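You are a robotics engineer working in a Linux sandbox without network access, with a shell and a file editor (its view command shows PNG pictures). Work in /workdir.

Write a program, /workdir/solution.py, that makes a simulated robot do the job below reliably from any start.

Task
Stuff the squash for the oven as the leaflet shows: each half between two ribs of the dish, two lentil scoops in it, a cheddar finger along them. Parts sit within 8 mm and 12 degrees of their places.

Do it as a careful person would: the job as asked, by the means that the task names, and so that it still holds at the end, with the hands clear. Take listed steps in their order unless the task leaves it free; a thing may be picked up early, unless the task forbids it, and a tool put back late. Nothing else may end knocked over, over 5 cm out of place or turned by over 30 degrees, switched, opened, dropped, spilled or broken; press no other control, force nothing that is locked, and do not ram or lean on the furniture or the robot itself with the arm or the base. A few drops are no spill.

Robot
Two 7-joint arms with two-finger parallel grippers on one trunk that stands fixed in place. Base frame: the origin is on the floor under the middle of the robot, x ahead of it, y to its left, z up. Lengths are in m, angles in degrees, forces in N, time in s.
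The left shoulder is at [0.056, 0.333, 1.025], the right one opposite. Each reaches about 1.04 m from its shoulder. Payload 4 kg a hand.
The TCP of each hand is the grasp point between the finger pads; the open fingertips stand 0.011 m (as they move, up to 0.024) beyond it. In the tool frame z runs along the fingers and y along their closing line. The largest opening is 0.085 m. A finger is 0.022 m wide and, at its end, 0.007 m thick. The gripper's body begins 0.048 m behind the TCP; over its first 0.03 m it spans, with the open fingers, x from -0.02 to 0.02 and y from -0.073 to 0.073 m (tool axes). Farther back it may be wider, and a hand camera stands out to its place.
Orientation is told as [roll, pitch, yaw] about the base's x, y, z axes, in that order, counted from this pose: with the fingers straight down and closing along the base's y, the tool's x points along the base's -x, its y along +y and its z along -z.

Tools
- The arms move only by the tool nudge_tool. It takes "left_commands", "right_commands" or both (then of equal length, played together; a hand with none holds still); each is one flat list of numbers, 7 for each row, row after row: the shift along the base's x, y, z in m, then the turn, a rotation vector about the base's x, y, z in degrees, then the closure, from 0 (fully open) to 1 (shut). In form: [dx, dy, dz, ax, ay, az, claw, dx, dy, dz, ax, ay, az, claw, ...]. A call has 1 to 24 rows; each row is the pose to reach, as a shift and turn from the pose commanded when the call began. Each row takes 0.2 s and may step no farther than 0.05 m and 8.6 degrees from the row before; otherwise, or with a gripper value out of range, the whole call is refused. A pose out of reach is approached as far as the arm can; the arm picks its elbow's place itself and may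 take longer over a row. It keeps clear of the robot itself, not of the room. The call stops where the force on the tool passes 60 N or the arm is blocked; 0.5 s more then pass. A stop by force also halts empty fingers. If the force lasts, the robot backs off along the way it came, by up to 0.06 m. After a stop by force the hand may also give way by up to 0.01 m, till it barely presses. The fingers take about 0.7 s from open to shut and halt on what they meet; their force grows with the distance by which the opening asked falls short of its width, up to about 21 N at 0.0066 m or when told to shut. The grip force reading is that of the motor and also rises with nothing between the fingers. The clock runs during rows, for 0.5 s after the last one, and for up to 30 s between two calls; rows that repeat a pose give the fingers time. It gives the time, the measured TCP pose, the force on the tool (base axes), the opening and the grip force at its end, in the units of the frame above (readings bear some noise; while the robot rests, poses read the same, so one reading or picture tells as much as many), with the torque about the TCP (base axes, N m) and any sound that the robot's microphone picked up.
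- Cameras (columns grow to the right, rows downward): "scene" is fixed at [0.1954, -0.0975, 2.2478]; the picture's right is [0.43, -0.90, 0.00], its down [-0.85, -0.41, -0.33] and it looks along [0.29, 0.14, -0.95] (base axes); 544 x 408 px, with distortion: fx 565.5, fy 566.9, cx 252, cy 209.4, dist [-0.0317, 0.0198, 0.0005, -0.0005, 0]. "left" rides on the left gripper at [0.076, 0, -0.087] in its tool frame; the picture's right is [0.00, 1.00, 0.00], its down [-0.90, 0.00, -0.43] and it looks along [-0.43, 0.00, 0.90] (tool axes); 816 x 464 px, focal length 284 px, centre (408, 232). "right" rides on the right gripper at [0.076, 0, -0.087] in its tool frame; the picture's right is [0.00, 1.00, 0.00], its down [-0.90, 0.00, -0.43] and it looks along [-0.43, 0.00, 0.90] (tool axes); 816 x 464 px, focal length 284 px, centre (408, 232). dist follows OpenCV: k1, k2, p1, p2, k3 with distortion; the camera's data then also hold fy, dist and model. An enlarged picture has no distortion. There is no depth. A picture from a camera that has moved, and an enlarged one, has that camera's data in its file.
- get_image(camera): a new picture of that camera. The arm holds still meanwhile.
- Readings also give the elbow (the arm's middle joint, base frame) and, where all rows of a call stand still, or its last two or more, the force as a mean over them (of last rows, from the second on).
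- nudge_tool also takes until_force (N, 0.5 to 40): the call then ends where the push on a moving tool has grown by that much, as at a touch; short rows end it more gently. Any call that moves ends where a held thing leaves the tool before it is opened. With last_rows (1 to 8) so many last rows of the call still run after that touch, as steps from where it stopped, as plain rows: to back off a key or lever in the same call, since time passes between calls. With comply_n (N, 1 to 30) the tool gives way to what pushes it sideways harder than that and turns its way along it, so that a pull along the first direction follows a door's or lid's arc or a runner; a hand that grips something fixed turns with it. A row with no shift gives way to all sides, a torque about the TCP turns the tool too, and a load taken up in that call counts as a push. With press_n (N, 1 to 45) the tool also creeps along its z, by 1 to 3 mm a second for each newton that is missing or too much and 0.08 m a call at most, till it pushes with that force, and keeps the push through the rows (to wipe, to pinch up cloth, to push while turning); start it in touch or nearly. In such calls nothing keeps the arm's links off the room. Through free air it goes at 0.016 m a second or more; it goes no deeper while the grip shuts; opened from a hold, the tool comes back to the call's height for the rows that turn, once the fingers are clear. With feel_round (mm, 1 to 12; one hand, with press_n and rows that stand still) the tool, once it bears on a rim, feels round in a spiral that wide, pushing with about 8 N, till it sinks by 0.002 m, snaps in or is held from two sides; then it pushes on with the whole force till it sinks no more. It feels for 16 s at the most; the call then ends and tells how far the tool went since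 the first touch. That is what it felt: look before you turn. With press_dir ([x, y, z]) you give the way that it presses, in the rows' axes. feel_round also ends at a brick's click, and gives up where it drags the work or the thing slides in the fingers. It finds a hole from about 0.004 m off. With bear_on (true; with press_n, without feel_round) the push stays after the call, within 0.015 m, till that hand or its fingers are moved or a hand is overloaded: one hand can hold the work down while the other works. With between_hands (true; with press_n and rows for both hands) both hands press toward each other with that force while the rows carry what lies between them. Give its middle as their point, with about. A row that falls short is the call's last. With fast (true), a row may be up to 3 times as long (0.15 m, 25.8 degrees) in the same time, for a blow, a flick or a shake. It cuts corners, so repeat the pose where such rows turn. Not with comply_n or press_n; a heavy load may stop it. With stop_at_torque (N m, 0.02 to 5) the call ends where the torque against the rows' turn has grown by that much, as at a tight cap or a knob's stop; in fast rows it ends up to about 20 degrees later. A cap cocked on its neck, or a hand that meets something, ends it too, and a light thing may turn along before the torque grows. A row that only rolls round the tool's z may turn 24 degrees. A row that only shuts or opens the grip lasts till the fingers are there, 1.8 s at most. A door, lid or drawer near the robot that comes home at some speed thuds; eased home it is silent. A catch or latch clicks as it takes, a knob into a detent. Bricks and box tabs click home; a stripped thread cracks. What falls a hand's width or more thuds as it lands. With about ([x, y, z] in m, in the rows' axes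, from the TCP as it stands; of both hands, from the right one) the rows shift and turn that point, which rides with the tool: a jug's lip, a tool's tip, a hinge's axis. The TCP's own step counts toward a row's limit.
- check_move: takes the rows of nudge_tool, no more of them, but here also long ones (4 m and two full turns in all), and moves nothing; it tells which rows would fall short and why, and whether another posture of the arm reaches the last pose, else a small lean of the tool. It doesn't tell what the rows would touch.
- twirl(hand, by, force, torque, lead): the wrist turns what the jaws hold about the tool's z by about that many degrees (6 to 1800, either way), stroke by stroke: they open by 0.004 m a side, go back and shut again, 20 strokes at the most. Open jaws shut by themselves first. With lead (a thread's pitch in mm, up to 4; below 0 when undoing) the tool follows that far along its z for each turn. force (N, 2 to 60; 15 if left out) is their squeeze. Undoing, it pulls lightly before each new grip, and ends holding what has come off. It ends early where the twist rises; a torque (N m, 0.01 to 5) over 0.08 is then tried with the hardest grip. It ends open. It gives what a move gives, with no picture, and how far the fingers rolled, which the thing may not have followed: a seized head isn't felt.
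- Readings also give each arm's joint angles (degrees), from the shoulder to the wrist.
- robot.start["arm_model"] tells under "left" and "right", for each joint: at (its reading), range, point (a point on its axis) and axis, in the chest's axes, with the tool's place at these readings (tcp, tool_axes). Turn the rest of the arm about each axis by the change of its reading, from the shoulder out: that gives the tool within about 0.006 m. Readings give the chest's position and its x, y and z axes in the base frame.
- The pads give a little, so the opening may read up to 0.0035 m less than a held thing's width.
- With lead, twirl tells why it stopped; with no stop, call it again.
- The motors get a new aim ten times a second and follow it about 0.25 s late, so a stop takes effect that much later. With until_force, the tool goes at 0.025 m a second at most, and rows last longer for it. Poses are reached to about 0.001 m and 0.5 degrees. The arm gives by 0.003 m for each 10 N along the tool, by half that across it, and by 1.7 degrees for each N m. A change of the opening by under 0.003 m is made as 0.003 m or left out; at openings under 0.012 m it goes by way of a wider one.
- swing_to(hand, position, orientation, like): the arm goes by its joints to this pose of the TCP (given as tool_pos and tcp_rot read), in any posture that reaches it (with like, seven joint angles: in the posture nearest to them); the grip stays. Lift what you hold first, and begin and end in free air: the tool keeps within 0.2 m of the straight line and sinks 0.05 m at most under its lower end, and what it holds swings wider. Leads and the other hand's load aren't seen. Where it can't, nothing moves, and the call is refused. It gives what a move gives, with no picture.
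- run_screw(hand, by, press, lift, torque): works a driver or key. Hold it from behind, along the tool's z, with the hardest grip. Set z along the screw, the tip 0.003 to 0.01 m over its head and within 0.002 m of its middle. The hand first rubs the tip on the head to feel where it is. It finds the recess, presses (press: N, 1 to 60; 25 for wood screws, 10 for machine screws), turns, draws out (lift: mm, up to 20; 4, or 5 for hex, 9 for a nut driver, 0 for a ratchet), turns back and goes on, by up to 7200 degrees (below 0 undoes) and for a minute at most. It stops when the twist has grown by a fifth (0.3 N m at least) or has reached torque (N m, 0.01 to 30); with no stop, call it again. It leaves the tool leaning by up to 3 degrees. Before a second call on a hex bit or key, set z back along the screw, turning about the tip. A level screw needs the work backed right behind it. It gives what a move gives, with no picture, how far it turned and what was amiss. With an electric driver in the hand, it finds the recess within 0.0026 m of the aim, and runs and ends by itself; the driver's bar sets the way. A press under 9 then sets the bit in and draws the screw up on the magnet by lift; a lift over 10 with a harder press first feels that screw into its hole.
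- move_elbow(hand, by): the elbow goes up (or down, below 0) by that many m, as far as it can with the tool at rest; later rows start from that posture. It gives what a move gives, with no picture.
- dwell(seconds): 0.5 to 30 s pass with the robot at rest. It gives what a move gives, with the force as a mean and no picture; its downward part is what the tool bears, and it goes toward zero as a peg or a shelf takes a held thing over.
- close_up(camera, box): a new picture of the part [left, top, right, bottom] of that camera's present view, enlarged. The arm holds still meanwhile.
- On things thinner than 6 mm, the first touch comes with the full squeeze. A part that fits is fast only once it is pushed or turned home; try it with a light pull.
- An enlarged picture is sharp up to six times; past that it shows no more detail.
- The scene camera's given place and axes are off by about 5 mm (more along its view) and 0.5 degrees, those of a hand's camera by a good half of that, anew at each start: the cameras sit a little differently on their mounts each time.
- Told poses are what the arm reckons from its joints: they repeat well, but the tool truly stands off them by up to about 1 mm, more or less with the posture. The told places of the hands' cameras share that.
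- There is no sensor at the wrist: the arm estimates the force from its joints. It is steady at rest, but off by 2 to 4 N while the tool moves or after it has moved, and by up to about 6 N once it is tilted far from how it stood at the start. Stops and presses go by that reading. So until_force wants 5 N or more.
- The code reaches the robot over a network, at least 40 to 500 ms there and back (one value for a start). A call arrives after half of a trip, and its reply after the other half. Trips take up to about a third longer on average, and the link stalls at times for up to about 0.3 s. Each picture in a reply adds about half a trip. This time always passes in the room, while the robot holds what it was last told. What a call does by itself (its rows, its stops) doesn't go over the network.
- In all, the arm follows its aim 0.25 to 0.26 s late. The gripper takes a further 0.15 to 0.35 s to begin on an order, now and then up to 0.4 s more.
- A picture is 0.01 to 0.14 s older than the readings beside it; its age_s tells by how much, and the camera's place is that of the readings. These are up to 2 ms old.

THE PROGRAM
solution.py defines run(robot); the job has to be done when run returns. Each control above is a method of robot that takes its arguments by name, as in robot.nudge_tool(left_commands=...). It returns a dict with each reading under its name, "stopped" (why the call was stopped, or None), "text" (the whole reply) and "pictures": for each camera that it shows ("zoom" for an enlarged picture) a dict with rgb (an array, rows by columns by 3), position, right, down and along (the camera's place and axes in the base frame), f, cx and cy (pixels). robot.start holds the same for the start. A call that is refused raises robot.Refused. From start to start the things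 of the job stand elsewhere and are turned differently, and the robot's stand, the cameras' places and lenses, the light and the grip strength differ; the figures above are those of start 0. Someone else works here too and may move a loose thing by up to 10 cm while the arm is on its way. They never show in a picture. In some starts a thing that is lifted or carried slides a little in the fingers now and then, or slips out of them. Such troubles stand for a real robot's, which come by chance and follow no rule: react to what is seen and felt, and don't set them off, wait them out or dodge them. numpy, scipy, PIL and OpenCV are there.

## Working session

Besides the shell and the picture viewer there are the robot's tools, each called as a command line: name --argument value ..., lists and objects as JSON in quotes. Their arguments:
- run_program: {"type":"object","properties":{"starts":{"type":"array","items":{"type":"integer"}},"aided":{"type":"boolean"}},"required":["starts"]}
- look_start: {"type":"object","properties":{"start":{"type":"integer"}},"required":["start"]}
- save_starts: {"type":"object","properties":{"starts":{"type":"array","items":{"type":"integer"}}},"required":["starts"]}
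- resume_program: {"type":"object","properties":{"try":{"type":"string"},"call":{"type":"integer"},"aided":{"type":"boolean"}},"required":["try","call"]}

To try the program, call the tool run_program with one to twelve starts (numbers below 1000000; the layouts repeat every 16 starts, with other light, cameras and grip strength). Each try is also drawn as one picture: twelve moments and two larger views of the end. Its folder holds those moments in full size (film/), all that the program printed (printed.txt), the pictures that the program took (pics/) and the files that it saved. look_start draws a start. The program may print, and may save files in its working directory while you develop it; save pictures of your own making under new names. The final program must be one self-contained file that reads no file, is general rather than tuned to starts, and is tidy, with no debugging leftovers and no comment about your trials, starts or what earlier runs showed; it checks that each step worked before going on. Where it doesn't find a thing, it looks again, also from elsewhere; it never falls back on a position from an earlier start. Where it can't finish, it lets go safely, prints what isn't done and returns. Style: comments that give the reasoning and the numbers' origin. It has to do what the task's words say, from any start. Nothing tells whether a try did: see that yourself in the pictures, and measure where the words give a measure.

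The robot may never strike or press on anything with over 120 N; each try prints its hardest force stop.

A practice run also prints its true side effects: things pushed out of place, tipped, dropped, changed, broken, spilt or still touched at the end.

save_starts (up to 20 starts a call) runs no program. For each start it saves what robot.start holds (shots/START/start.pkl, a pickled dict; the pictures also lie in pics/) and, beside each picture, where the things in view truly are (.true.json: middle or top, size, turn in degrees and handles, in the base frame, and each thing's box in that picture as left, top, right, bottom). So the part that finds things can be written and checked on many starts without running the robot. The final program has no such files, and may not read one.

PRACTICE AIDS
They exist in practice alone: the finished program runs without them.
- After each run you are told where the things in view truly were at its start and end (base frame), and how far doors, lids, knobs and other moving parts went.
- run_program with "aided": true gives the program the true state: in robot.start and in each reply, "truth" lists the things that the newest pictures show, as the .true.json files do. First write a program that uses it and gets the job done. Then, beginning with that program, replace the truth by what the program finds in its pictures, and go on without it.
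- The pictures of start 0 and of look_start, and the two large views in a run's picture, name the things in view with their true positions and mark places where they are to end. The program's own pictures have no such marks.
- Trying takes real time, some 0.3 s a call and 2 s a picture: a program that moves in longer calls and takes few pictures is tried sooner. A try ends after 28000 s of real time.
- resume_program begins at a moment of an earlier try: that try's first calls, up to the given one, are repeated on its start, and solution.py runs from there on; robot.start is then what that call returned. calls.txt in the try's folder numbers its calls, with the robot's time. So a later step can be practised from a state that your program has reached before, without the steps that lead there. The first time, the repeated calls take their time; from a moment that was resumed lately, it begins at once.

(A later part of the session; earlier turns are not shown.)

View /tmp/m0.png

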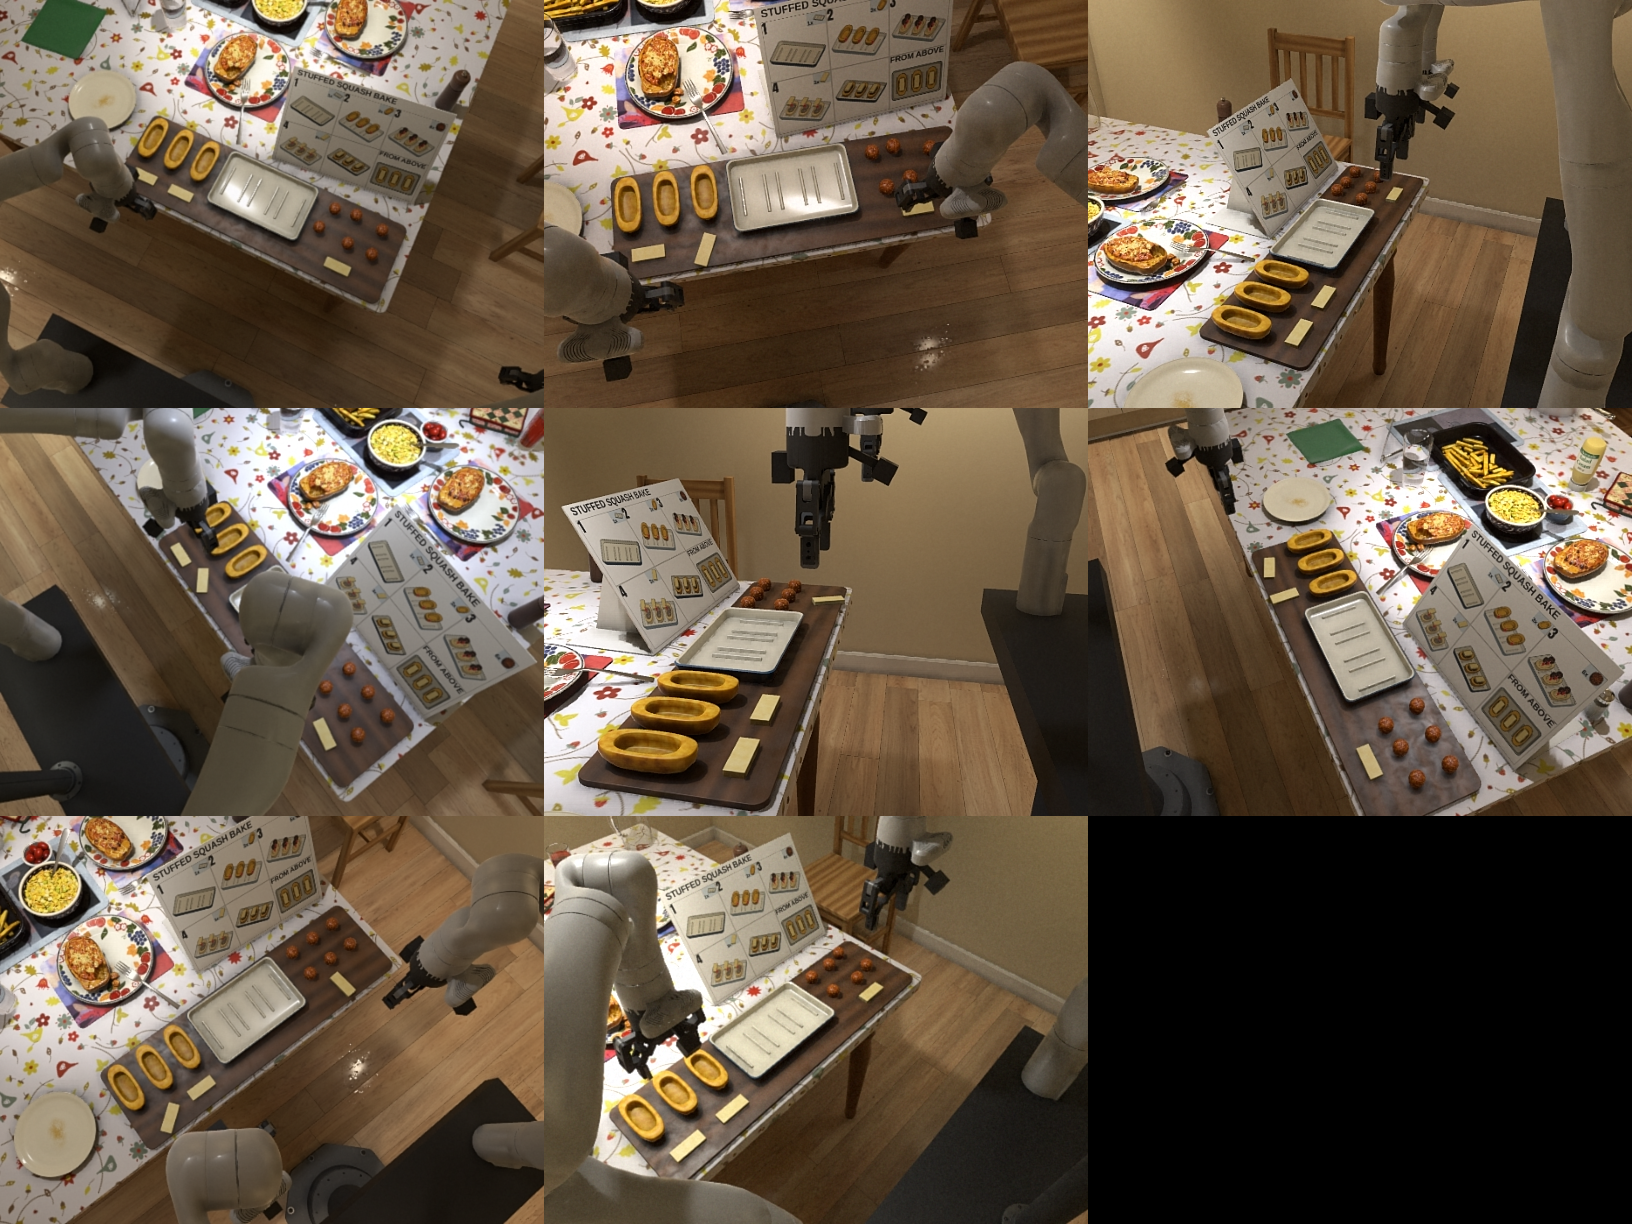

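View /tmp/m1.png

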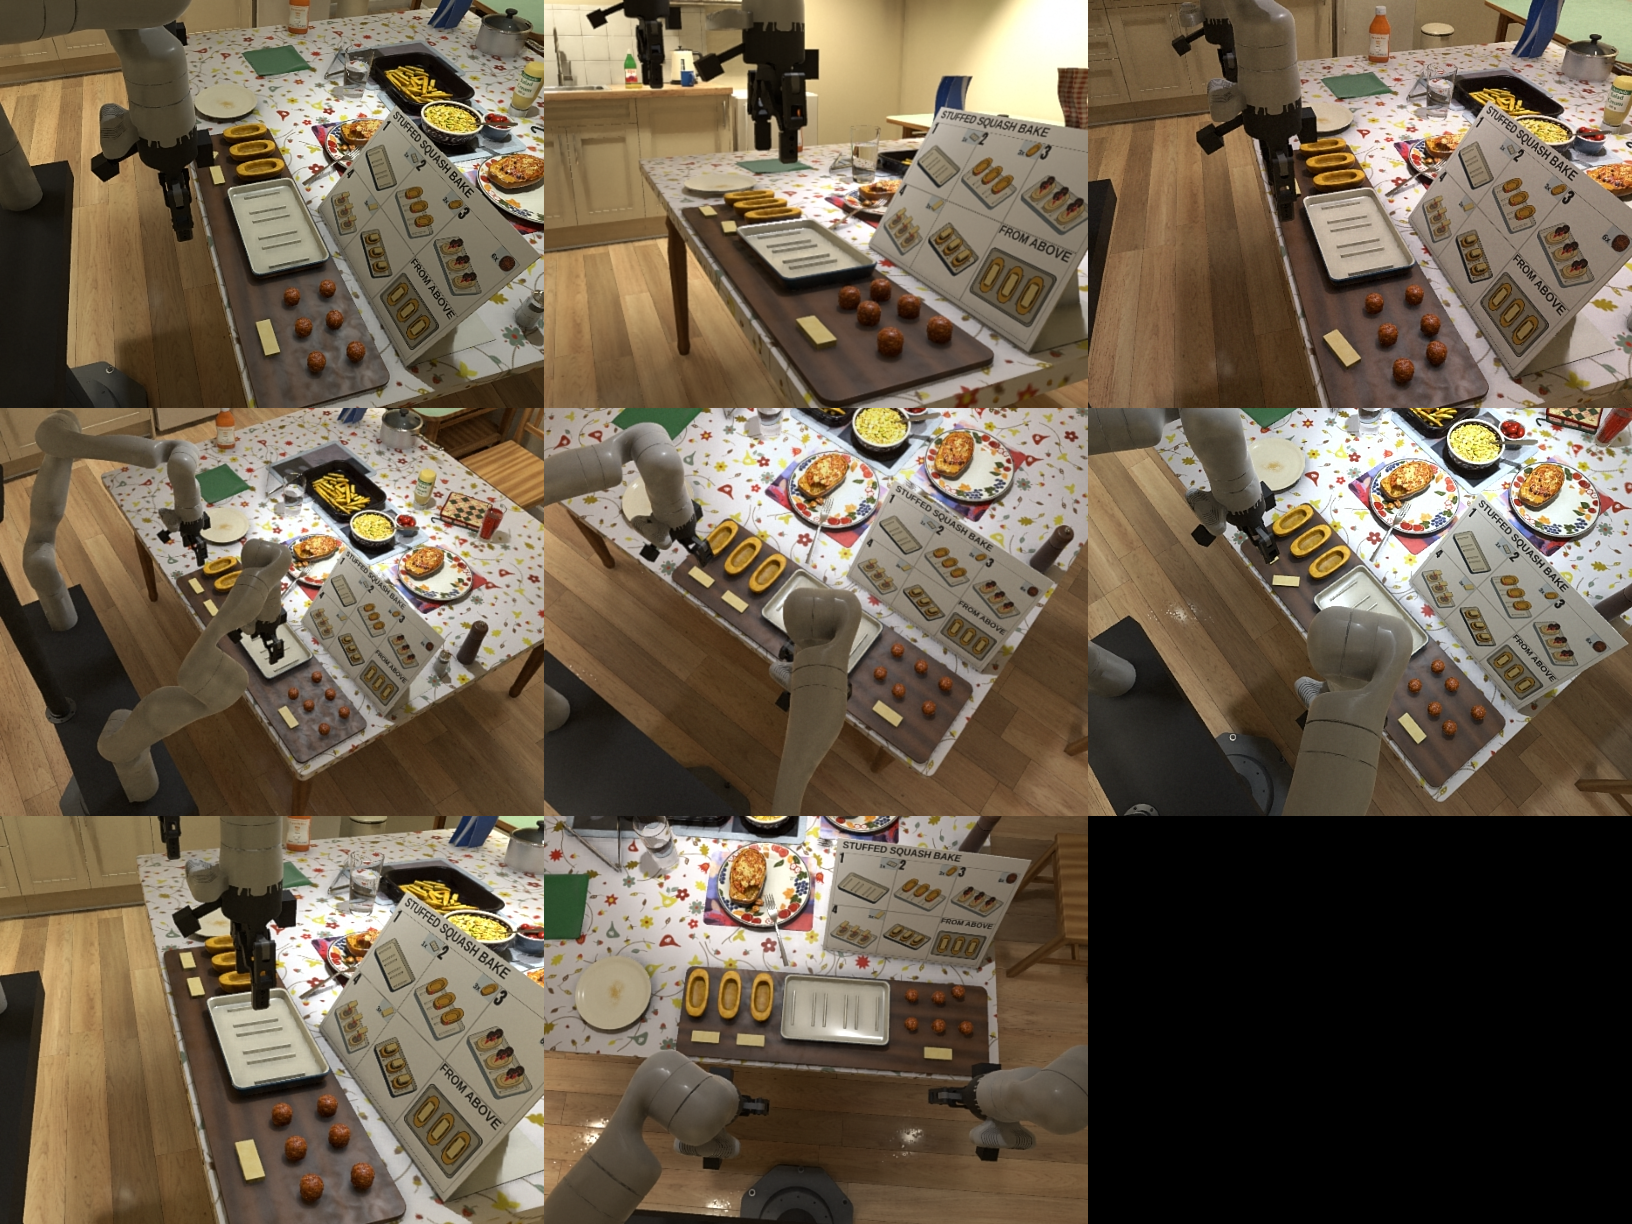

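```bash
cd /workdir && cat > solution.py <<'EOF'
import numpy as np, pickle
from scipy.spatial.transform import Rotation as Rot

def run(robot):
    st = robot.start
    state = {h: [np.array(st[h+'_tool_pos']), Rot.from_euler('xyz', st[h+'_tcp_rot'], degrees=True)] for h in ('left','right')}
    def go(h, p, rpy=(0,0,0), claw=0):
        p=np.array(p,float); R=Rot.from_euler('xyz',rpy,degrees=True)
        d=p-state[h][0]; rv=(R*state[h][1].inv()).as_rotvec(degrees=True)
        n=int(max(np.ceil(np.linalg.norm(d)/0.04),np.ceil(np.linalg.norm(rv)/8),1))
        rows=[]
        for i in range(1,n+1): rows+=list(d*i/n)+list(rv*i/n)+[claw]
        r=robot.nudge_tool(**{h+'_commands':[float(x) for x in rows]})
        print(r['text'], list(r.keys()), list(r.get('pictures',{}).keys()))
        state[h]=[p,R]
        return r
    out=[]
    def keep(name,r):
        out.append((name,r))
        print(name, r['text'], list(r['pictures'].keys()))
    keep('leaf', robot.close_up(camera='scene', box=[280,10,490,170]))
    keep('leaf', robot.close_up(camera='scene', box=[385,95,475,160]))
    keep('dish', robot.close_up(camera='scene', box=[225,145,355,245]))
    keep('sq', robot.close_up(camera='scene', box=[130,140,250,240]))
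    go('right',[0.62,-0.22,0.98],(0,-35,0))
    keep('r', robot.get_image(camera='right'))
    keep('r', robot.close_up(camera='right', box=[250,80,570,330]))
    go('right',[0.72,-0.31,0.90],(0,0,0))
    keep('r', robot.get_image(camera='right'))
    keep('r', robot.close_up(camera='right', box=[250,80,570,330]))
    go('right',[0.55,-0.4,1.0],(0,0,0))
    go('left',[0.72,0.22,0.92])
    keep('l', robot.get_image(camera='left'))
    keep('l', robot.close_up(camera='left', box=[330,80,490,330]))
    go('left',[0.70,-0.05,0.92])
    keep('l', robot.get_image(camera='left'))
    pickle.dump(out,open('out.pkl','wb'))
EOF
```

```text
(no output)
```

run_program --starts '[15]' --aided true

```text
start 15: the program ran to its end; ended at 11 s after 16 calls; force stops 0; side effects: none; picture: runs/002_start15/film.png
truly, at the start (base frame, m): hollow squash half middle [0.712, 0.305, 0.775], turned -90.0 degrees; lentil stuffing scoop middle [0.747, -0.245, 0.773], turned -90.0 degrees; lentil stuffing scoop middle [0.672, -0.245, 0.773], turned -90.0 degrees; cheddar finger middle [0.602, 0.275, 0.765], turned 0.0 degrees; hollow squash half middle [0.712, 0.222, 0.775], turned -90.0 degrees; lentil stuffing scoop middle [0.747, -0.315, 0.773], turned -90.0 degrees; lentil stuffing scoop middle [0.672, -0.315, 0.773], turned -90.0 degrees; cheddar finger middle [0.602, 0.16, 0.765], turned 0.0 degrees; hollow squash half middle [0.712, 0.139, 0.775], turned -90.0 degrees; lentil stuffing scoop middle [0.766, -0.366, 0.773], turned -53.0 degrees; lentil stuffing scoop middle [0.672, -0.385, 0.773], turned -90.0 degrees; cheddar finger middle [0.602, -0.315, 0.765], turned 0.0 degrees; walnut carving board middle [0.672, -0.05, 0.755], turned -90.0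 degrees; ribbed oven dish middle [0.694, -0.05, 0.773], turned -90.0 degrees
truly, at the end (base frame, m): hollow squash half middle [0.712, 0.305, 0.775], turned -90.0 degrees; lentil stuffing scoop middle [0.747, -0.245, 0.773], turned -90.0 degrees; lentil stuffing scoop middle [0.672, -0.245, 0.773], turned -90.0 degrees; cheddar finger middle [0.602, 0.275, 0.765], turned 0.0 degrees; hollow squash half middle [0.712, 0.222, 0.775], turned -90.0 degrees; lentil stuffing scoop middle [0.747, -0.315, 0.773], turned -90.0 degrees; lentil stuffing scoop middle [0.672, -0.315, 0.773], turned -90.0 degrees; cheddar finger middle [0.602, 0.16, 0.765], turned 0.0 degrees; hollow squash half middle [0.712, 0.139, 0.775], turned -90.0 degrees; lentil stuffing scoop middle [0.766, -0.366, 0.773], turned -53.0 degrees; lentil stuffing scoop middle [0.672, -0.385, 0.773], turned -90.0 degrees; cheddar finger middle [0.602, -0.315, 0.765], turned 0.0 degrees; ribbed oven dish middle [0.694, -0.05, 0.773], turned -90.0 degrees; walnut carving board middle [0.672, -0.05, 0.755], turned -90.0 degrees; dinner fork middle [0.905, 0.117, 0.772], turned 19.0 degrees; piece of stuffing middle [0.963, 0.18, 0.769], turned -51.0 degrees
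oint angles: [4.7, 59.1, -17.7, 34.9, 15.0, 87.5, 165.3]
left_elbow: [0.419, 0.306, 1.2429]
right_tool_pos: [0.5498, -0.3996, 1.0002]
right_tcp_rot: [0.1, 0.1, -0.1]
right_wrist_force: [1.1, -0.6, 0.4]
right_wrist_torque: [0.31, 0.18, 0.11]
right_finger_gap: 0.0851
right_finger_force: 0.1
right_joint angles: [-42.6, 44.0, -69.4, 77.4, 40.6, 85.3, 156.0]
right_elbow: [0.2659, -0.5318, 1.3319]
left joints allow a turn about the tool's z of: [10.0, -360.0]
chest position: [0.0, 0.0, 1.0248]
chest axes: [[1.0, 0.0, 0.0], [0.0, 1.0, 0.0], [0.0, 0.0, 1.0]] ['stopped', 'text', 'time', 'left_tool_pos', 'left_tcp_rot', 'left_wrist_force', 'left_wrist_torque', 'left_finger_gap', 'left_finger_force', 'left_joint angles', 'left_elbow', 'right_tool_pos', 'right_tcp_rot', 'right_wrist_force', 'right_wrist_torque', 'right_finger_gap', 'right_finger_force', 'right_joint angles', 'right_elbow', "left joints allow a turn about the tool's z of", 'chest position', 'chest axes', 'truth', 'pictures'] []
l taken ['left']
l 1.86 times; it has an f, cx and cy of its own ['zoom']
time: 11.2
left_tool_pos: [0.7044, 0.0379, 0.9196]
left_tcp_rot: [-0.1, -0.3, 0.0]
left_wrist_force: [0.5, 0.4, 0.2]
left_wrist_torque: [-0.08, 0.1, 0.21]
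left_finger_gap: 0.0851
left_finger_force: 0.0
left_joint angles: [24.2, 73.6, -15.6, 1.3, 15.5, 104.9, 155.4]
left_elbow: [0.43, 0.17, 1.1449]
left hand out of reach, approached as far as the arm can: row 5 (row 5: joint 4 at its end (1 is at the shoulder); short by 0.01 m and 0.0 degrees)
right_tool_pos: [0.5499, -0.3997, 1.0001]
right_tcp_rot: [0.2, 0.1, -0.1]
right_wrist_force: [1.2, -0.6, 0.5]
right_wrist_torque: [0.23, 0.16, 0.12]
right_finger_gap: 0.0851
right_finger_force: 0.1
right_joint angles: [-42.6, 44.0, -69.3, 77.4, 40.5, 85.3, 156.1]
right_elbow: [0.2661, -0.5321, 1.3312]
left joints allow a turn about the tool's z of: [20.0, -330.0]
chest position: [0.0, 0.0, 1.0248]
chest axes: [[1.0, 0.0, 0.0], [0.0, 1.0, 0.0], [0.0, 0.0, 1.0]] ['stopped', 'text', 'time', 'left_tool_pos', 'left_tcp_rot', 'left_wrist_force', 'left_wrist_torque', 'left_finger_gap', 'left_finger_force', 'left_joint angles', 'left_elbow', 'left hand out of reach, approached as far as the arm can', 'right_tool_pos', 'right_tcp_rot', 'right_wrist_force', 'right_wrist_torque', 'right_finger_gap', 'right_finger_force', 'right_joint angles', 'right_elbow', "left joints allow a turn about the tool's z of", 'chest position', 'chest axes', 'truth', 'pictures'] []
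l taken ['left']
```

```bash
cd /workdir && ls runs/002_start15 runs/002_start15/pics; cat runs/002_start15/calls.txt | cut -c1-200; grep -E "tool_pos|tcp_rot|joint angles|reach|allow" runs/002_start15/printed.txt | cut -c1-170 | head -60
```

```text
runs/002_start15:
calls.txt
film
film.png
out.pkl
pics
printed.txt
solution.py

runs/002_start15/pics:
000_left.json
000_left.png
000_right.json
000_right.png
000_scene.json
000_scene.png
001_zoom.json
001_zoom.png
002_zoom.json
002_zoom.png
003_zoom.json
003_zoom.png
004_zoom.json
004_zoom.png
006_right.json
006_right.png
007_zoom.json
007_zoom.png
009_right.json
009_right.png
010_zoom.json
010_zoom.png
014_left.json
014_left.png
015_zoom.json
015_zoom.png
017_left.json
017_left.png
1 0.1 s close_up
2 0.2 s close_up
3 0.4 s close_up
4 0.5 s close_up
5 2.1 s nudge_tool
6 2.2 s get_image
7 2.4 s close_up
8 4.2 s nudge_tool
9 4.3 s get_image
10 4.4 s close_up
11 6.4 s nudge_tool
12 8.8 s nudge_tool
13 8.9 s get_image
14 9.0 s close_up
15 11.2 s nudge_tool
16 11.3 s get_image
left_tool_pos: [0.4336, 0.153, 1.0514]
left_tcp_rot: [0.0, 0.0, 0.0]
left_joint angles: [8.1, 16.4, -23.0, 87.6, 6.5, 77.3, 148.4]
right_tool_pos: [0.62, -0.2199, 0.98]
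right_tcp_rot: [-0.2, -34.8, 0.2]
right_joint angles: [-19.7, 29.2, -51.2, 104.7, 64.8, 38.1, 111.6]
right joints allow a turn about the tool's z of: [360.0, -70.0]
chest axes: [[1.0, 0.0, 0.0], [0.0, 1.0, 0.0], [0.0, 0.0, 1.0]] ['stopped', 'text', 'time', 'left_tool_pos', 'left_tcp_rot', 'left_wrist_force', 'left_wrist_torque', 'lef
left_tool_pos: [0.4336, 0.153, 1.0514]
left_tcp_rot: [0.0, -0.1, 0.0]
left_joint angles: [8.1, 16.4, -23.0, 87.6, 6.5, 77.3, 148.4]
right_tool_pos: [0.7197, -0.3097, 0.9001]
right_tcp_rot: [0.4, 0.4, -0.1]
right_joint angles: [-13.3, 65.5, -58.2, 40.7, 50.2, 90.3, 159.6]
right joints allow a turn about the tool's z of: [360.0, -20.0]
chest axes: [[1.0, 0.0, 0.0001], [0.0, 1.0, 0.0], [-0.0001, 0.0, 1.0]] ['stopped', 'text', 'time', 'left_tool_pos', 'left_tcp_rot', 'left_wrist_force', 'left_wrist_torque
left_tool_pos: [0.4337, 0.1529, 1.0513]
left_tcp_rot: [0.0, 0.0, 0.0]
left_joint angles: [8.1, 16.4, -23.0, 87.6, 6.5, 77.3, 148.4]
right_tool_pos: [0.5494, -0.4, 1.0004]
right_tcp_rot: [0.2, 0.0, -0.2]
right_joint angles: [-42.8, 43.9, -69.5, 77.6, 40.5, 85.2, 156.0]
right joints allow a turn about the tool's z of: [360.0, -30.0]
chest axes: [[1.0, -0.0001, -0.0001], [0.0001, 1.0, 0.0], [0.0001, 0.0, 1.0]] ['stopped', 'text', 'time', 'left_tool_pos', 'left_tcp_rot', 'left_wrist_force', 'left_wrist
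left_tool_pos: [0.7205, 0.2201, 0.9206]
left_tcp_rot: [-0.1, 0.2, 0.0]
left_joint angles: [4.7, 59.1, -17.7, 34.9, 15.0, 87.5, 165.3]
right_tool_pos: [0.5498, -0.3996, 1.0002]
right_tcp_rot: [0.1, 0.1, -0.1]
right_joint angles: [-42.6, 44.0, -69.4, 77.4, 40.6, 85.3, 156.0]
left joints allow a turn about the tool's z of: [10.0, -360.0]
chest axes: [[1.0, 0.0, 0.0], [0.0, 1.0, 0.0], [0.0, 0.0, 1.0]] ['stopped', 'text', 'time', 'left_tool_pos', 'left_tcp_rot', 'left_wrist_force', 'left_wrist_torque', 'lef
left_tool_pos: [0.7044, 0.0379, 0.9196]
left_tcp_rot: [-0.1, -0.3, 0.0]
left_joint angles: [24.2, 73.6, -15.6, 1.3, 15.5, 104.9, 155.4]
left hand out of reach, approached as far as the arm can: row 5 (row 5: joint 4 at its end (1 is at the shoulder); short by 0.01 m and 0.0 degrees)
right_tool_pos: [0.5499, -0.3997, 1.0001]
right_tcp_rot: [0.2, 0.1, -0.1]
right_joint angles: [-42.6, 44.0, -69.3, 77.4, 40.5, 85.3, 156.1]
left joints allow a turn about the tool's z of: [20.0, -330.0]
chest axes: [[1.0, 0.0, 0.0], [0.0, 1.0, 0.0], [0.0, 0.0, 1.0]] ['stopped', 'text', 'time', 'left_tool_pos', 'left_tcp_rot', 'left_wrist_force', 'left_wrist_torque', 'lef
```

View /workdir/runs/002_start15/film.png

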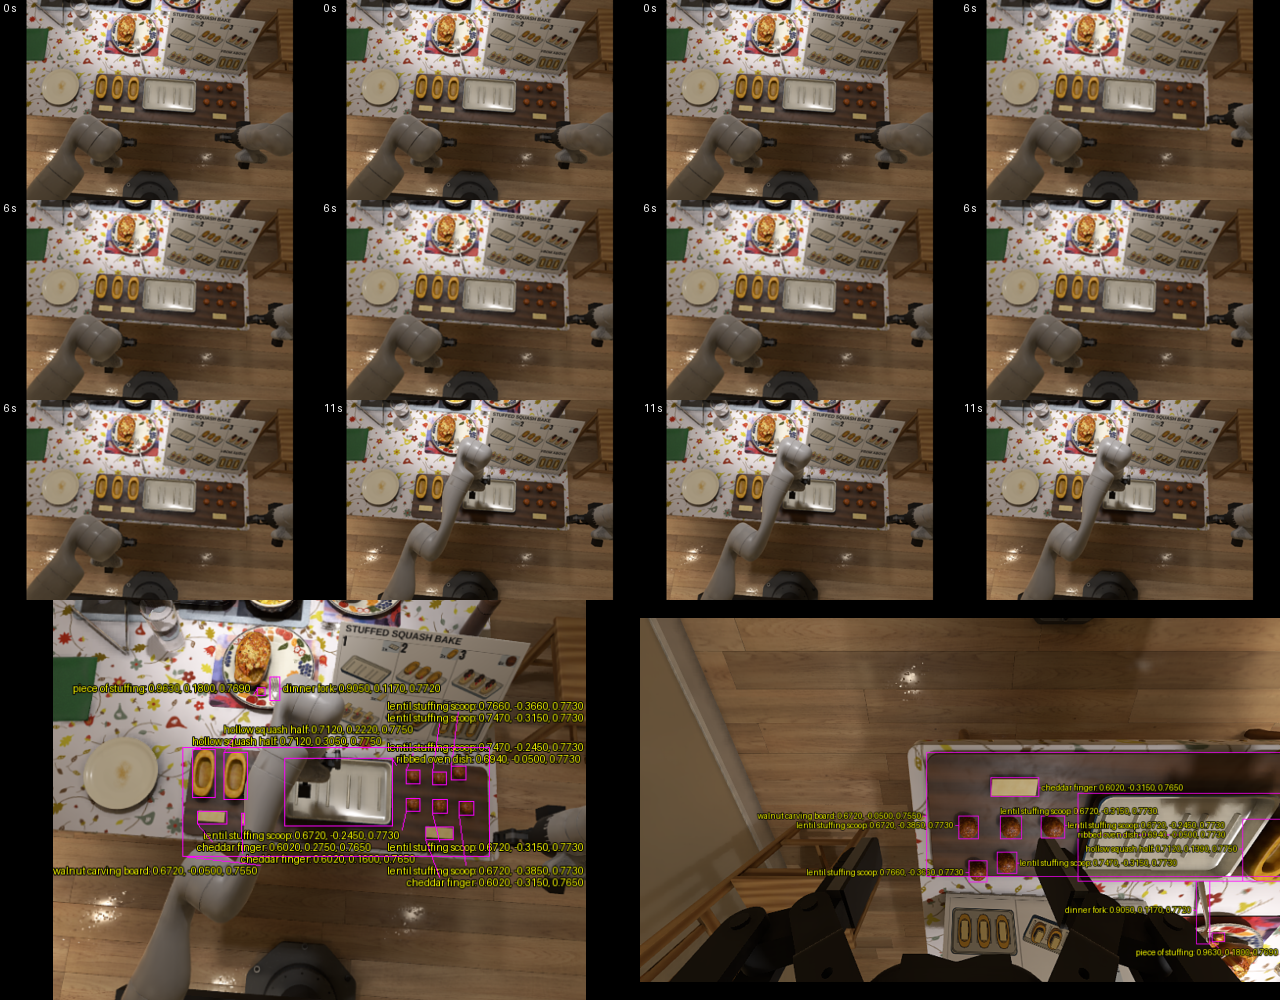

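View /workdir/runs/002_start15/pics/001_zoom.png

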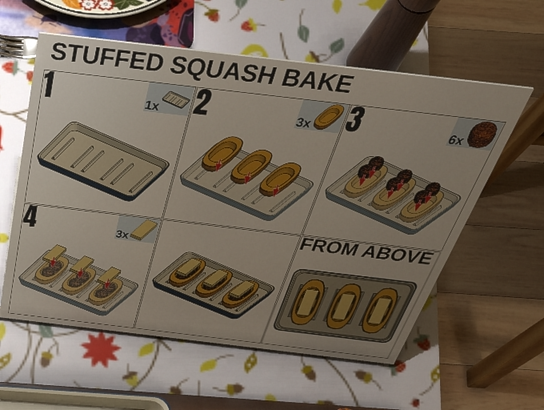

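View /workdir/runs/002_start15/pics/002_zoom.png

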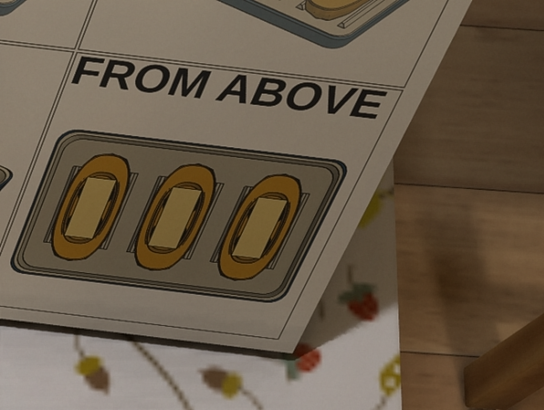

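View /workdir/runs/002_start15/pics/003_zoom.png

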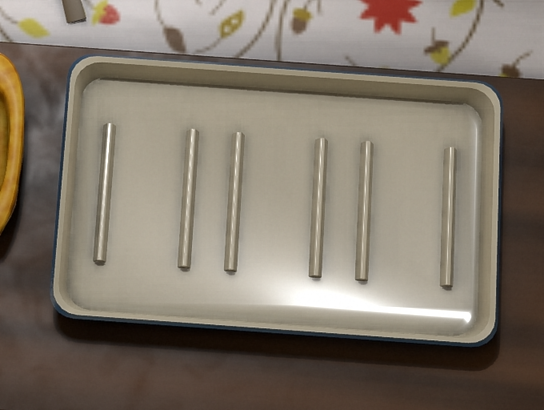

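View /workdir/runs/002_start15/pics/006_right.png

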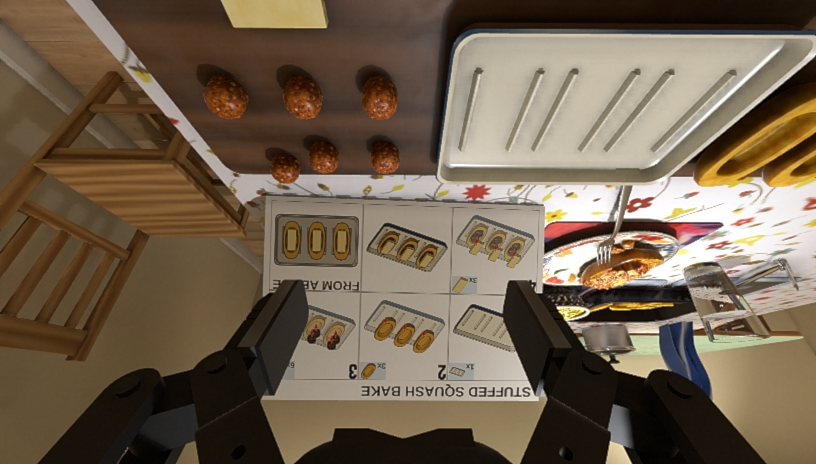

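View /workdir/runs/002_start15/pics/009_right.png

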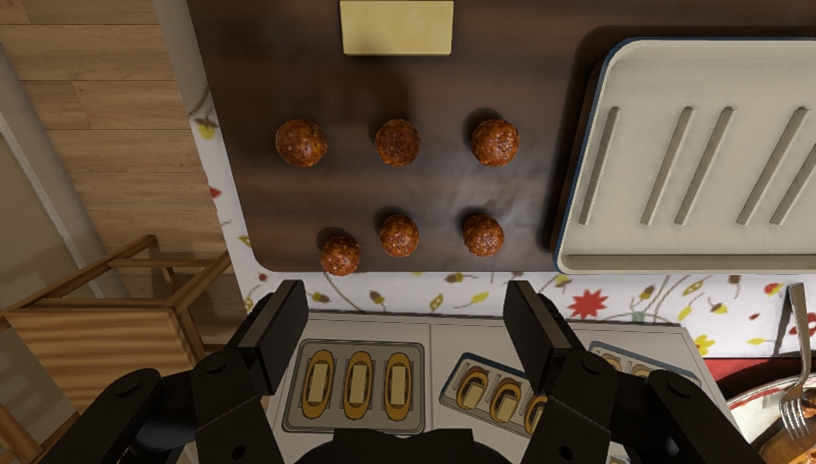

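View /workdir/runs/002_start15/pics/014_left.png

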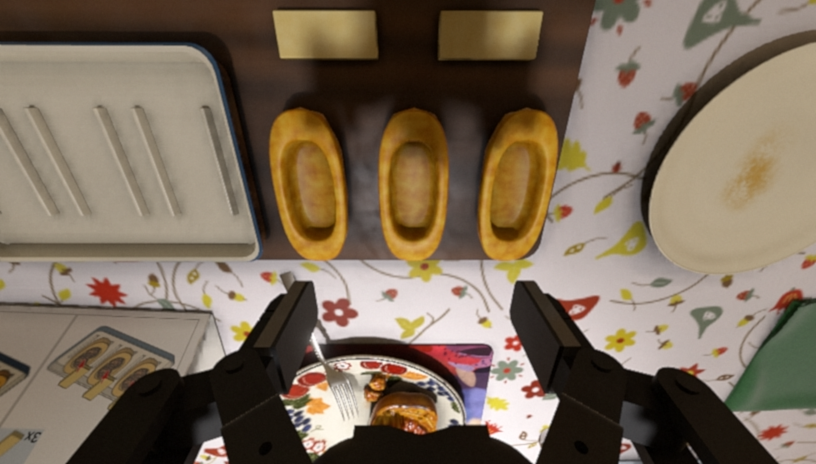

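```bash
cd /workdir && mkdir -p dev && cat > solution.py <<'EOF'
import numpy as np, pickle
from scipy.spatial.transform import Rotation as Rot

def run(robot):
    st = robot.start
    state = {h: [np.array(st[h+'_tool_pos']), Rot.from_euler('xyz', st[h+'_tcp_rot'], degrees=True)] for h in ('left','right')}
    def go(h, p, rpy=(0,0,0), claw=0):
        p=np.array(p,float); R=Rot.from_euler('xyz',rpy,degrees=True)
        d=p-state[h][0]; rv=(R*state[h][1].inv()).as_rotvec(degrees=True)
        n=int(max(np.ceil(np.linalg.norm(d)/0.04),np.ceil(np.linalg.norm(rv)/8),1))
        rows=[]
        for i in range(1,n+1): rows+=list(d*i/n)+list(rv*i/n)+[claw]
        r=robot.nudge_tool(**{h+'_commands':[float(x) for x in rows]})
        print(h, r[h+'_tool_pos'], r[h+'_tcp_rot'], r[h+'_joint angles'], r['stopped'])
        state[h]=[p,R]
        return r
    out=[]
    def keep(name,r):
        out.append((name,r))
    go('right',[0.70,-0.23,1.0],(0,-40,0))
    keep('r', robot.get_image(camera='right'))
    for bx in ([220,130,410,270],[330,130,500,270],[440,130,610,270],[280,250,420,370]):
        keep('r', robot.close_up(camera='right', box=bx))
    go('right',[0.55,-0.4,1.0],(0,0,0))
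    go('left',[0.55,0.22,0.90],(0,-20,0))
    go('left',[0.60,0.22,0.82],(0,-45,0))
    keep('l', robot.get_image(camera='left'))
    keep('l', robot.close_up(camera='left', box=[330,130,490,260]))
    go('left',[0.70,0.222,0.87],(0,15,0))
    keep('l', robot.get_image(camera='left'))
    keep('l', robot.close_up(camera='left', box=[260,100,560,400]))
    pickle.dump(out,open('out.pkl','wb'))
EOF
```

```text
(no output)
```

run_program --starts '[15]' --aided true

```text
start 15: the program ran to its end; ended at 12 s after 14 calls; force stops 0; side effects: none; picture: runs/003_start15/film.png
truly, at the start (base frame, m): hollow squash half middle [0.712, 0.305, 0.775], turned -90.0 degrees; lentil stuffing scoop middle [0.747, -0.245, 0.773], turned -90.0 degrees; lentil stuffing scoop middle [0.672, -0.245, 0.773], turned -90.0 degrees; cheddar finger middle [0.602, 0.275, 0.765], turned 0.0 degrees; hollow squash half middle [0.712, 0.222, 0.775], turned -90.0 degrees; lentil stuffing scoop middle [0.747, -0.315, 0.773], turned -90.0 degrees; lentil stuffing scoop middle [0.672, -0.315, 0.773], turned -90.0 degrees; cheddar finger middle [0.602, 0.16, 0.765], turned 0.0 degrees; hollow squash half middle [0.712, 0.139, 0.775], turned -90.0 degrees; lentil stuffing scoop middle [0.766, -0.366, 0.773], turned -53.0 degrees; lentil stuffing scoop middle [0.672, -0.385, 0.773], turned -90.0 degrees; cheddar finger middle [0.602, -0.315, 0.765], turned 0.0 degrees; walnut carving board middle [0.672, -0.05, 0.755], turned -90.0 degrees; ribbed oven dish middle [0.694, -0.05, 0.773], turned -90.0 degrees
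truly, at the end (base frame, m): hollow squash half middle [0.712, 0.305, 0.775], turned -90.0 degrees; lentil stuffing scoop middle [0.747, -0.245, 0.773], turned -90.0 degrees; lentil stuffing scoop middle [0.672, -0.245, 0.773], turned -90.0 degrees; cheddar finger middle [0.602, 0.275, 0.765], turned 0.0 degrees; hollow squash half middle [0.712, 0.222, 0.775], turned -90.0 degrees; lentil stuffing scoop middle [0.747, -0.315, 0.773], turned -90.0 degrees; lentil stuffing scoop middle [0.672, -0.315, 0.773], turned -90.0 degrees; cheddar finger middle [0.602, 0.16, 0.765], turned 0.0 degrees; hollow squash half middle [0.712, 0.139, 0.775], turned -90.0 degrees; lentil stuffing scoop middle [0.766, -0.366, 0.773], turned -53.0 degrees; lentil stuffing scoop middle [0.672, -0.385, 0.773], turned -90.0 degrees; cheddar finger middle [0.602, -0.315, 0.765], turned 0.0 degrees; dinner fork middle [0.905, 0.117, 0.772], turned 19.0 degrees; piece of stuffing middle [0.963, 0.18, 0.769], turned -51.0 degrees; ribbed oven dish middle [0.694, -0.05, 0.773], turned -90.0 degrees; walnut carving board middle [0.672, -0.05, 0.755], turned -90.0 degrees
right [0.7002, -0.2297, 1.0005] [0.3, -39.4, -0.2] [-20.1, 36.6, -52.9, 93.7, 70.6, 40.7, 114.5] None
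right [0.5506, -0.3993, 1.0003] [0.4, -0.5, -0.2] [-43.0, 43.8, -69.5, 77.9, 40.4, 84.5, 156.1] None
left [0.5498, 0.2201, 0.9003] [0.1, -19.9, 0.0] [5.7, 25.2, -13.8, 109.0, 24.4, 29.5, 143.1] None
left [0.6004, 0.2197, 0.8206] [-0.1, -45.0, -0.1] [49.6, 47.6, 44.1, 128.4, 21.3, -32.2, 128.7] None
left [0.6979, 0.2221, 0.869] [-0.2, 13.6, 0.0] [7.0, 76.1, -27.1, 7.8, 23.7, 110.3, 168.8] None
```

```bash
cd /workdir && ls runs/003_start15/pics && python3 -c "
from PIL import Image
import glob
fs=sorted(glob.glob('runs/003_start15/pics/*zoom.png'))
print([(f,Image.open(f).size) for f in fs])
W=Image.new('RGB',(1632,928))
for i,f in enumerate(fs[:4]): W.paste(Image.open(f).rotate(180),((i%2)*816,(i//2)*464))
W.save('/tmp/a.png')
fs=sorted(glob.glob('runs/003_start15/pics/*left.png'))[1:]+fs[4:]
W=Image.new('RGB',(1632,928))
for i,f in enumerate(fs[:4]): W.paste(Image.open(f).rotate(180),((i%2)*816,(i//2)*464))
W.save('/tmp/b.png')
"
```

```text
000_left.json
000_left.png
000_right.json
000_right.png
000_scene.json
000_scene.png
002_right.json
002_right.png
003_zoom.json
003_zoom.png
004_zoom.json
004_zoom.png
005_zoom.json
005_zoom.png
006_zoom.json
006_zoom.png
011_left.json
011_left.png
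012_zoom.json
012_zoom.png
015_left.json
015_left.png
016_zoom.json
016_zoom.png
[('runs/003_start15/pics/003_zoom.png', (816, 464)), ('runs/003_start15/pics/004_zoom.png', (816, 464)), ('runs/003_start15/pics/005_zoom.png', (816, 464)), ('runs/003_start15/pics/006_zoom.png', (816, 464)), ('runs/003_start15/pics/012_zoom.png', (816, 464)), ('runs/003_start15/pics/016_zoom.png', (816, 464))]
```

View /tmp/a.png

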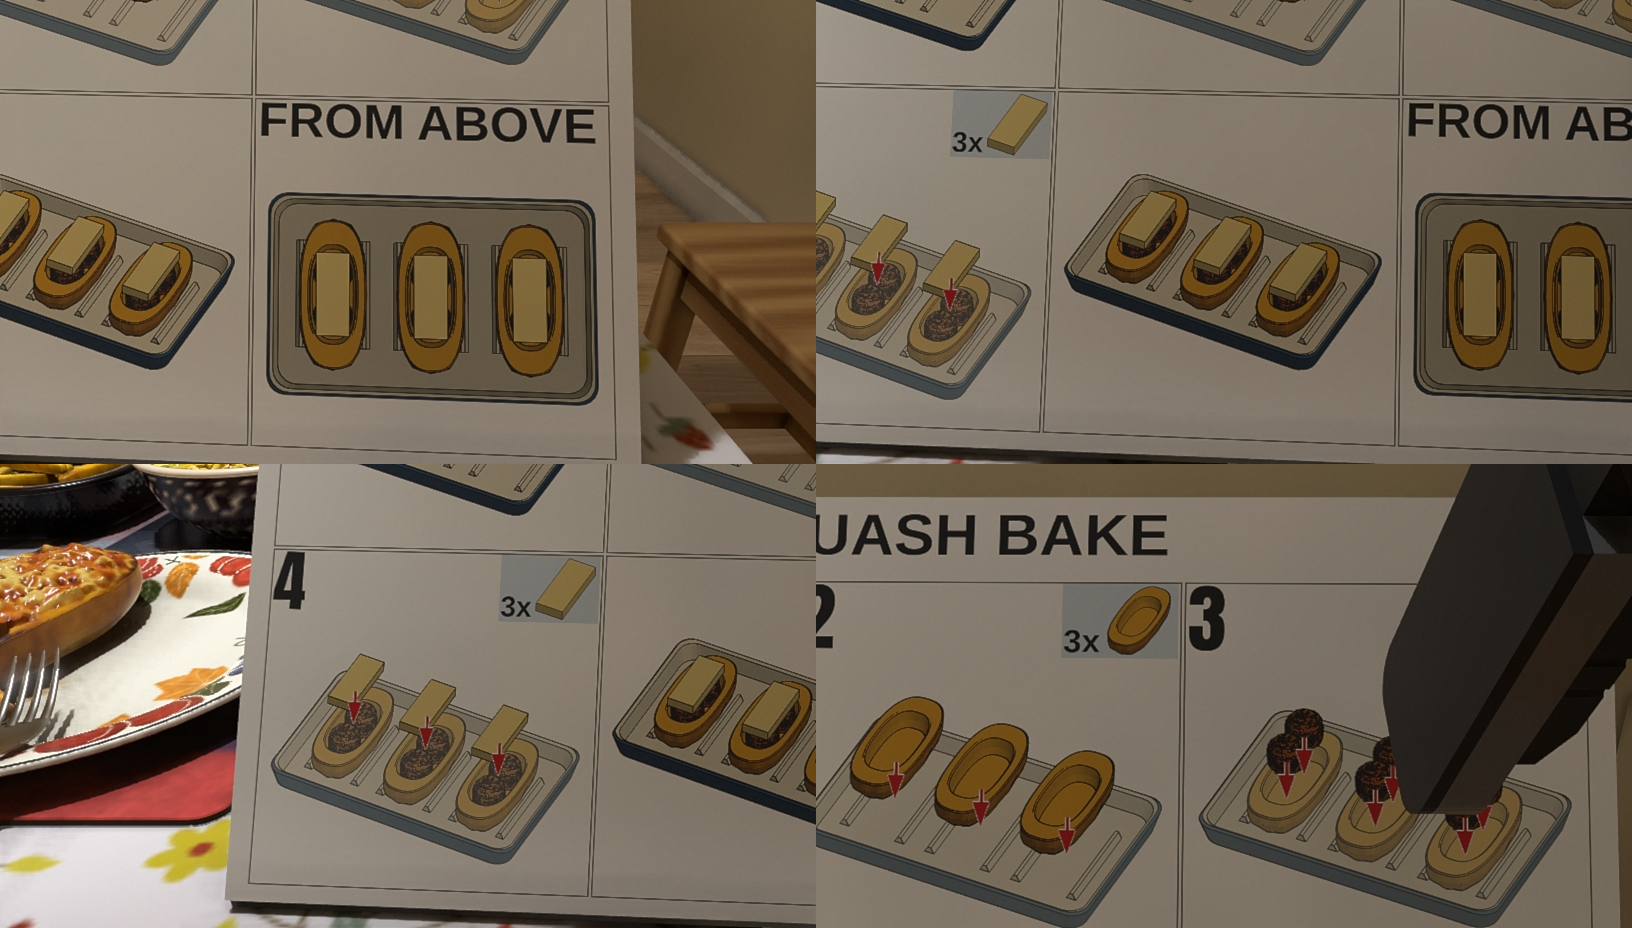

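View /tmp/b.png

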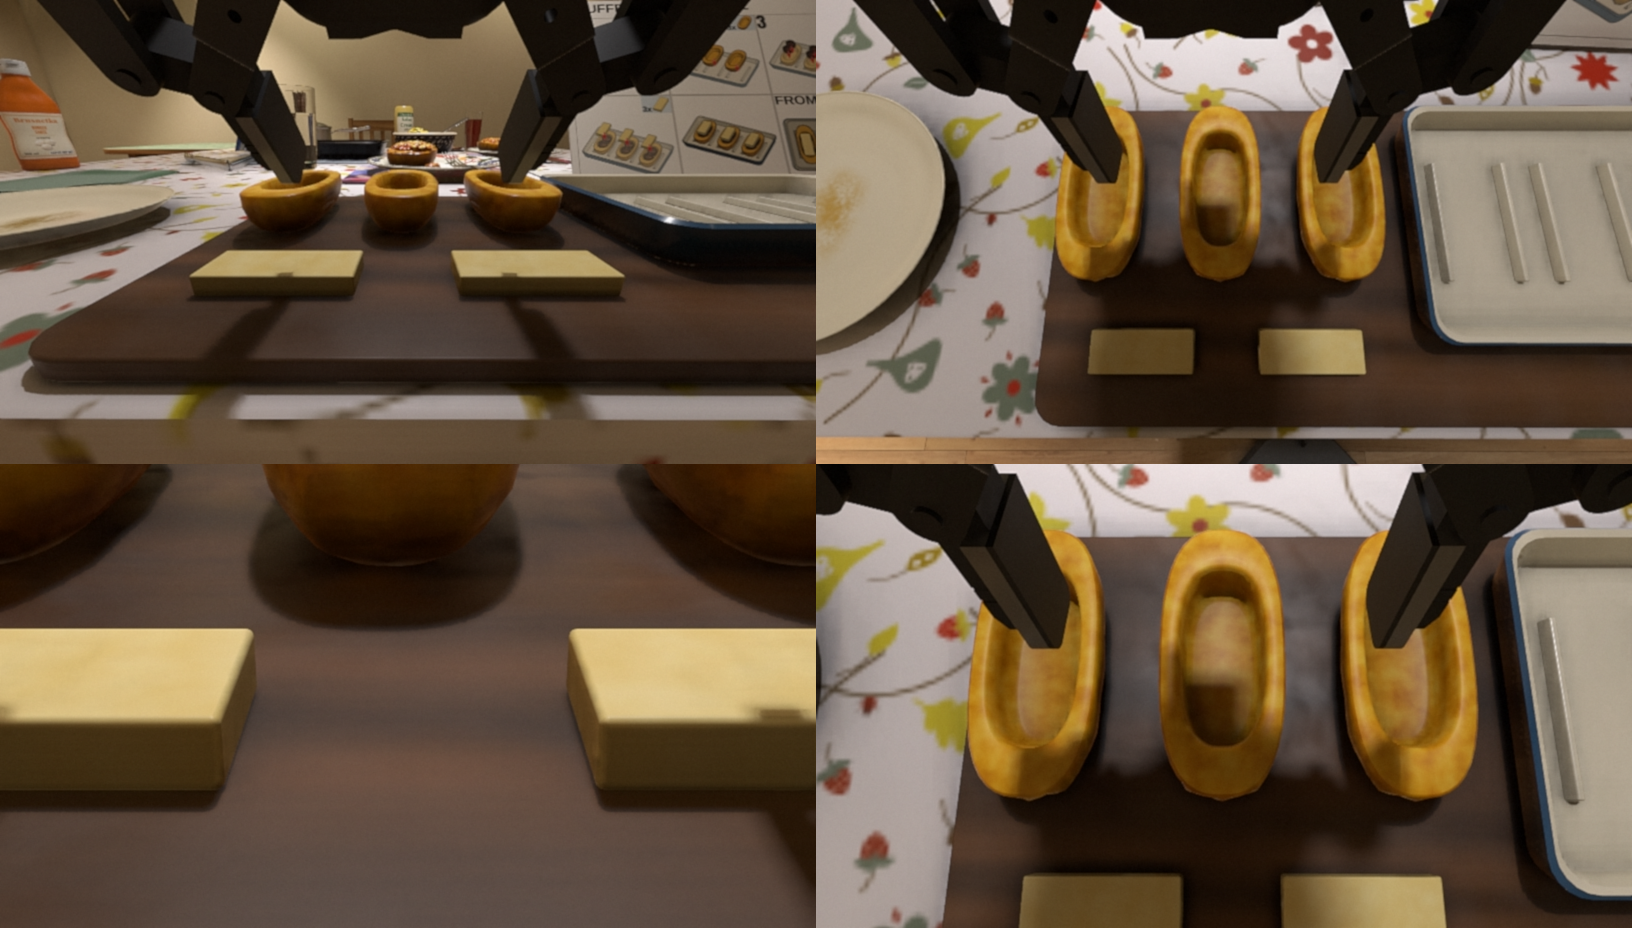

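```bash
cd /workdir && cat > dev/util.py <<'EOF'
import numpy as np, cv2, json, pickle
from PIL import Image
def load(path):
    d=json.load(open(path.replace('.png','.json')))
    d={k:(np.array(v,float) if isinstance(v,list) else v) for k,v in d.items()}
    d['rgb']=np.array(Image.open(path).convert('RGB'))
    return d
def proj(c,P):
    P=np.asarray(P,float)-c['position']
    z=P@c['along']; x=P@c['right']/z; y=P@c['down']/z
    if 'dist' in c:
        k1,k2,p1,p2,k3=c['dist']; r=x*x+y*y; s=1+k1*r+k2*r*r+k3*r**3
        x,y=x*s+2*p1*x*y+p2*(r+2*x*x), y*s+p1*(r+2*y*y)+2*p2*x*y
    return np.stack([c['cx']+c['f']*x,c['cy']+c.get('fy',c['f'])*y],-1)
def unproj(c,uv,z):
    uv=np.asarray(uv,float)
    d=c['along']+((uv[...,0]-c['cx'])/c['f'])[...,None]*c['right']+((uv[...,1]-c['cy'])/c['f'])[...,None]*c['down']
    return c['position']+d*((z-c['position'][2])/d[...,2])[...,None]
def rect(c,x0,y0,hx,hy,z,res=0.0002,grid=0.01):
    xs=x0+hx-np.arange(int(2*hx/res))*res; ys=y0+hy-np.arange(int(2*hy/res))*res
    X,Y=np.meshgrid(xs,ys,indexing='ij')
    uv=(proj(c,np.stack([X,Y,np.full_like(X,z)],-1))-0.5).astype(np.float32)
    im=cv2.remap(c['rgb'],uv[...,0],uv[...,1],cv2.INTER_CUBIC)
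    if grid:
        o=im.copy()
        for k in range(-40,41):
            col=(0,255,255) if k==0 else (255,255,255)
            r=int(round((hx+k*grid)/res)); cc=int(round((hy+k*grid)/res))
            cv2.line(o,(0,r),(im.shape[1],r),col,1); cv2.line(o,(cc,0),(cc,im.shape[0]),col,1)
        im=cv2.addWeighted(im,0.7,o,0.3,0)
    return im
def save(im,p='/tmp/a.png'): Image.fromarray(im).save(p)
def mosaic(ims,cols):
    h=max(i.shape[0] for i in ims); w=max(i.shape[1] for i in ims)
    rows=(len(ims)+cols-1)//cols
    W=np.zeros((h*rows,w*cols,3),np.uint8)
    for k,i in enumerate(ims):
        if i.ndim==2: i=np.dstack([i]*3)
        W[(k//cols)*h:(k//cols)*h+i.shape[0],(k%cols)*w:(k%cols)*w+i.shape[1]]=i
    return W
EOF
python3 -c "
import sys; sys.path.insert(0,'dev')
from util import *
c=load('runs/003_start15/pics/016_zoom.png'); print({k:v for k,v in c.items() if k!='rgb'})
a=rect(c,0.712,0.222,0.075,0.04,0.791)
b=rect(c,0.712,0.222,0.075,0.04,0.771)
c2=load('runs/002_start15/pics/015_zoom.png')
d=rect(c2,0.712,0.222,0.075,0.04,0.791)
e=rect(c2,0.712,0.222,0.075,0.04,0.771)
save(mosaic([a,b,d,e],4))
c=load('runs/002_start15/pics/003_zoom.png')
c2=load('runs/002_start15/pics/017_left.png')
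save(mosaic([rect(c2,0.694,-0.05,0.1,0.15,0.786,0.0004),rect(c2,0.694,-0.05,0.1,0.15,0.768,0.0004),rect(c,0.694,-0.05,0.1,0.15,0.786,0.0004),rect(load('runs/002_start15/pics/006_right.png'),0.694,-0.05,0.1,0.15,0.768,0.0004)],2),'/tmp/b.png')
"
```

```text
{'position': array([0.6457, 0.2231, 0.9706]), 'right': array([ 5.e-04,  1.e+00, -2.e-04]), 'down': array([ 9.785e-01, -5.000e-04,  2.062e-01]), 'along': array([ 2.062e-01, -2.000e-04, -9.785e-01]), 'f': 439.5, 'cx': 404.9, 'cy': 204.2, 'age_s': 0.082}
```

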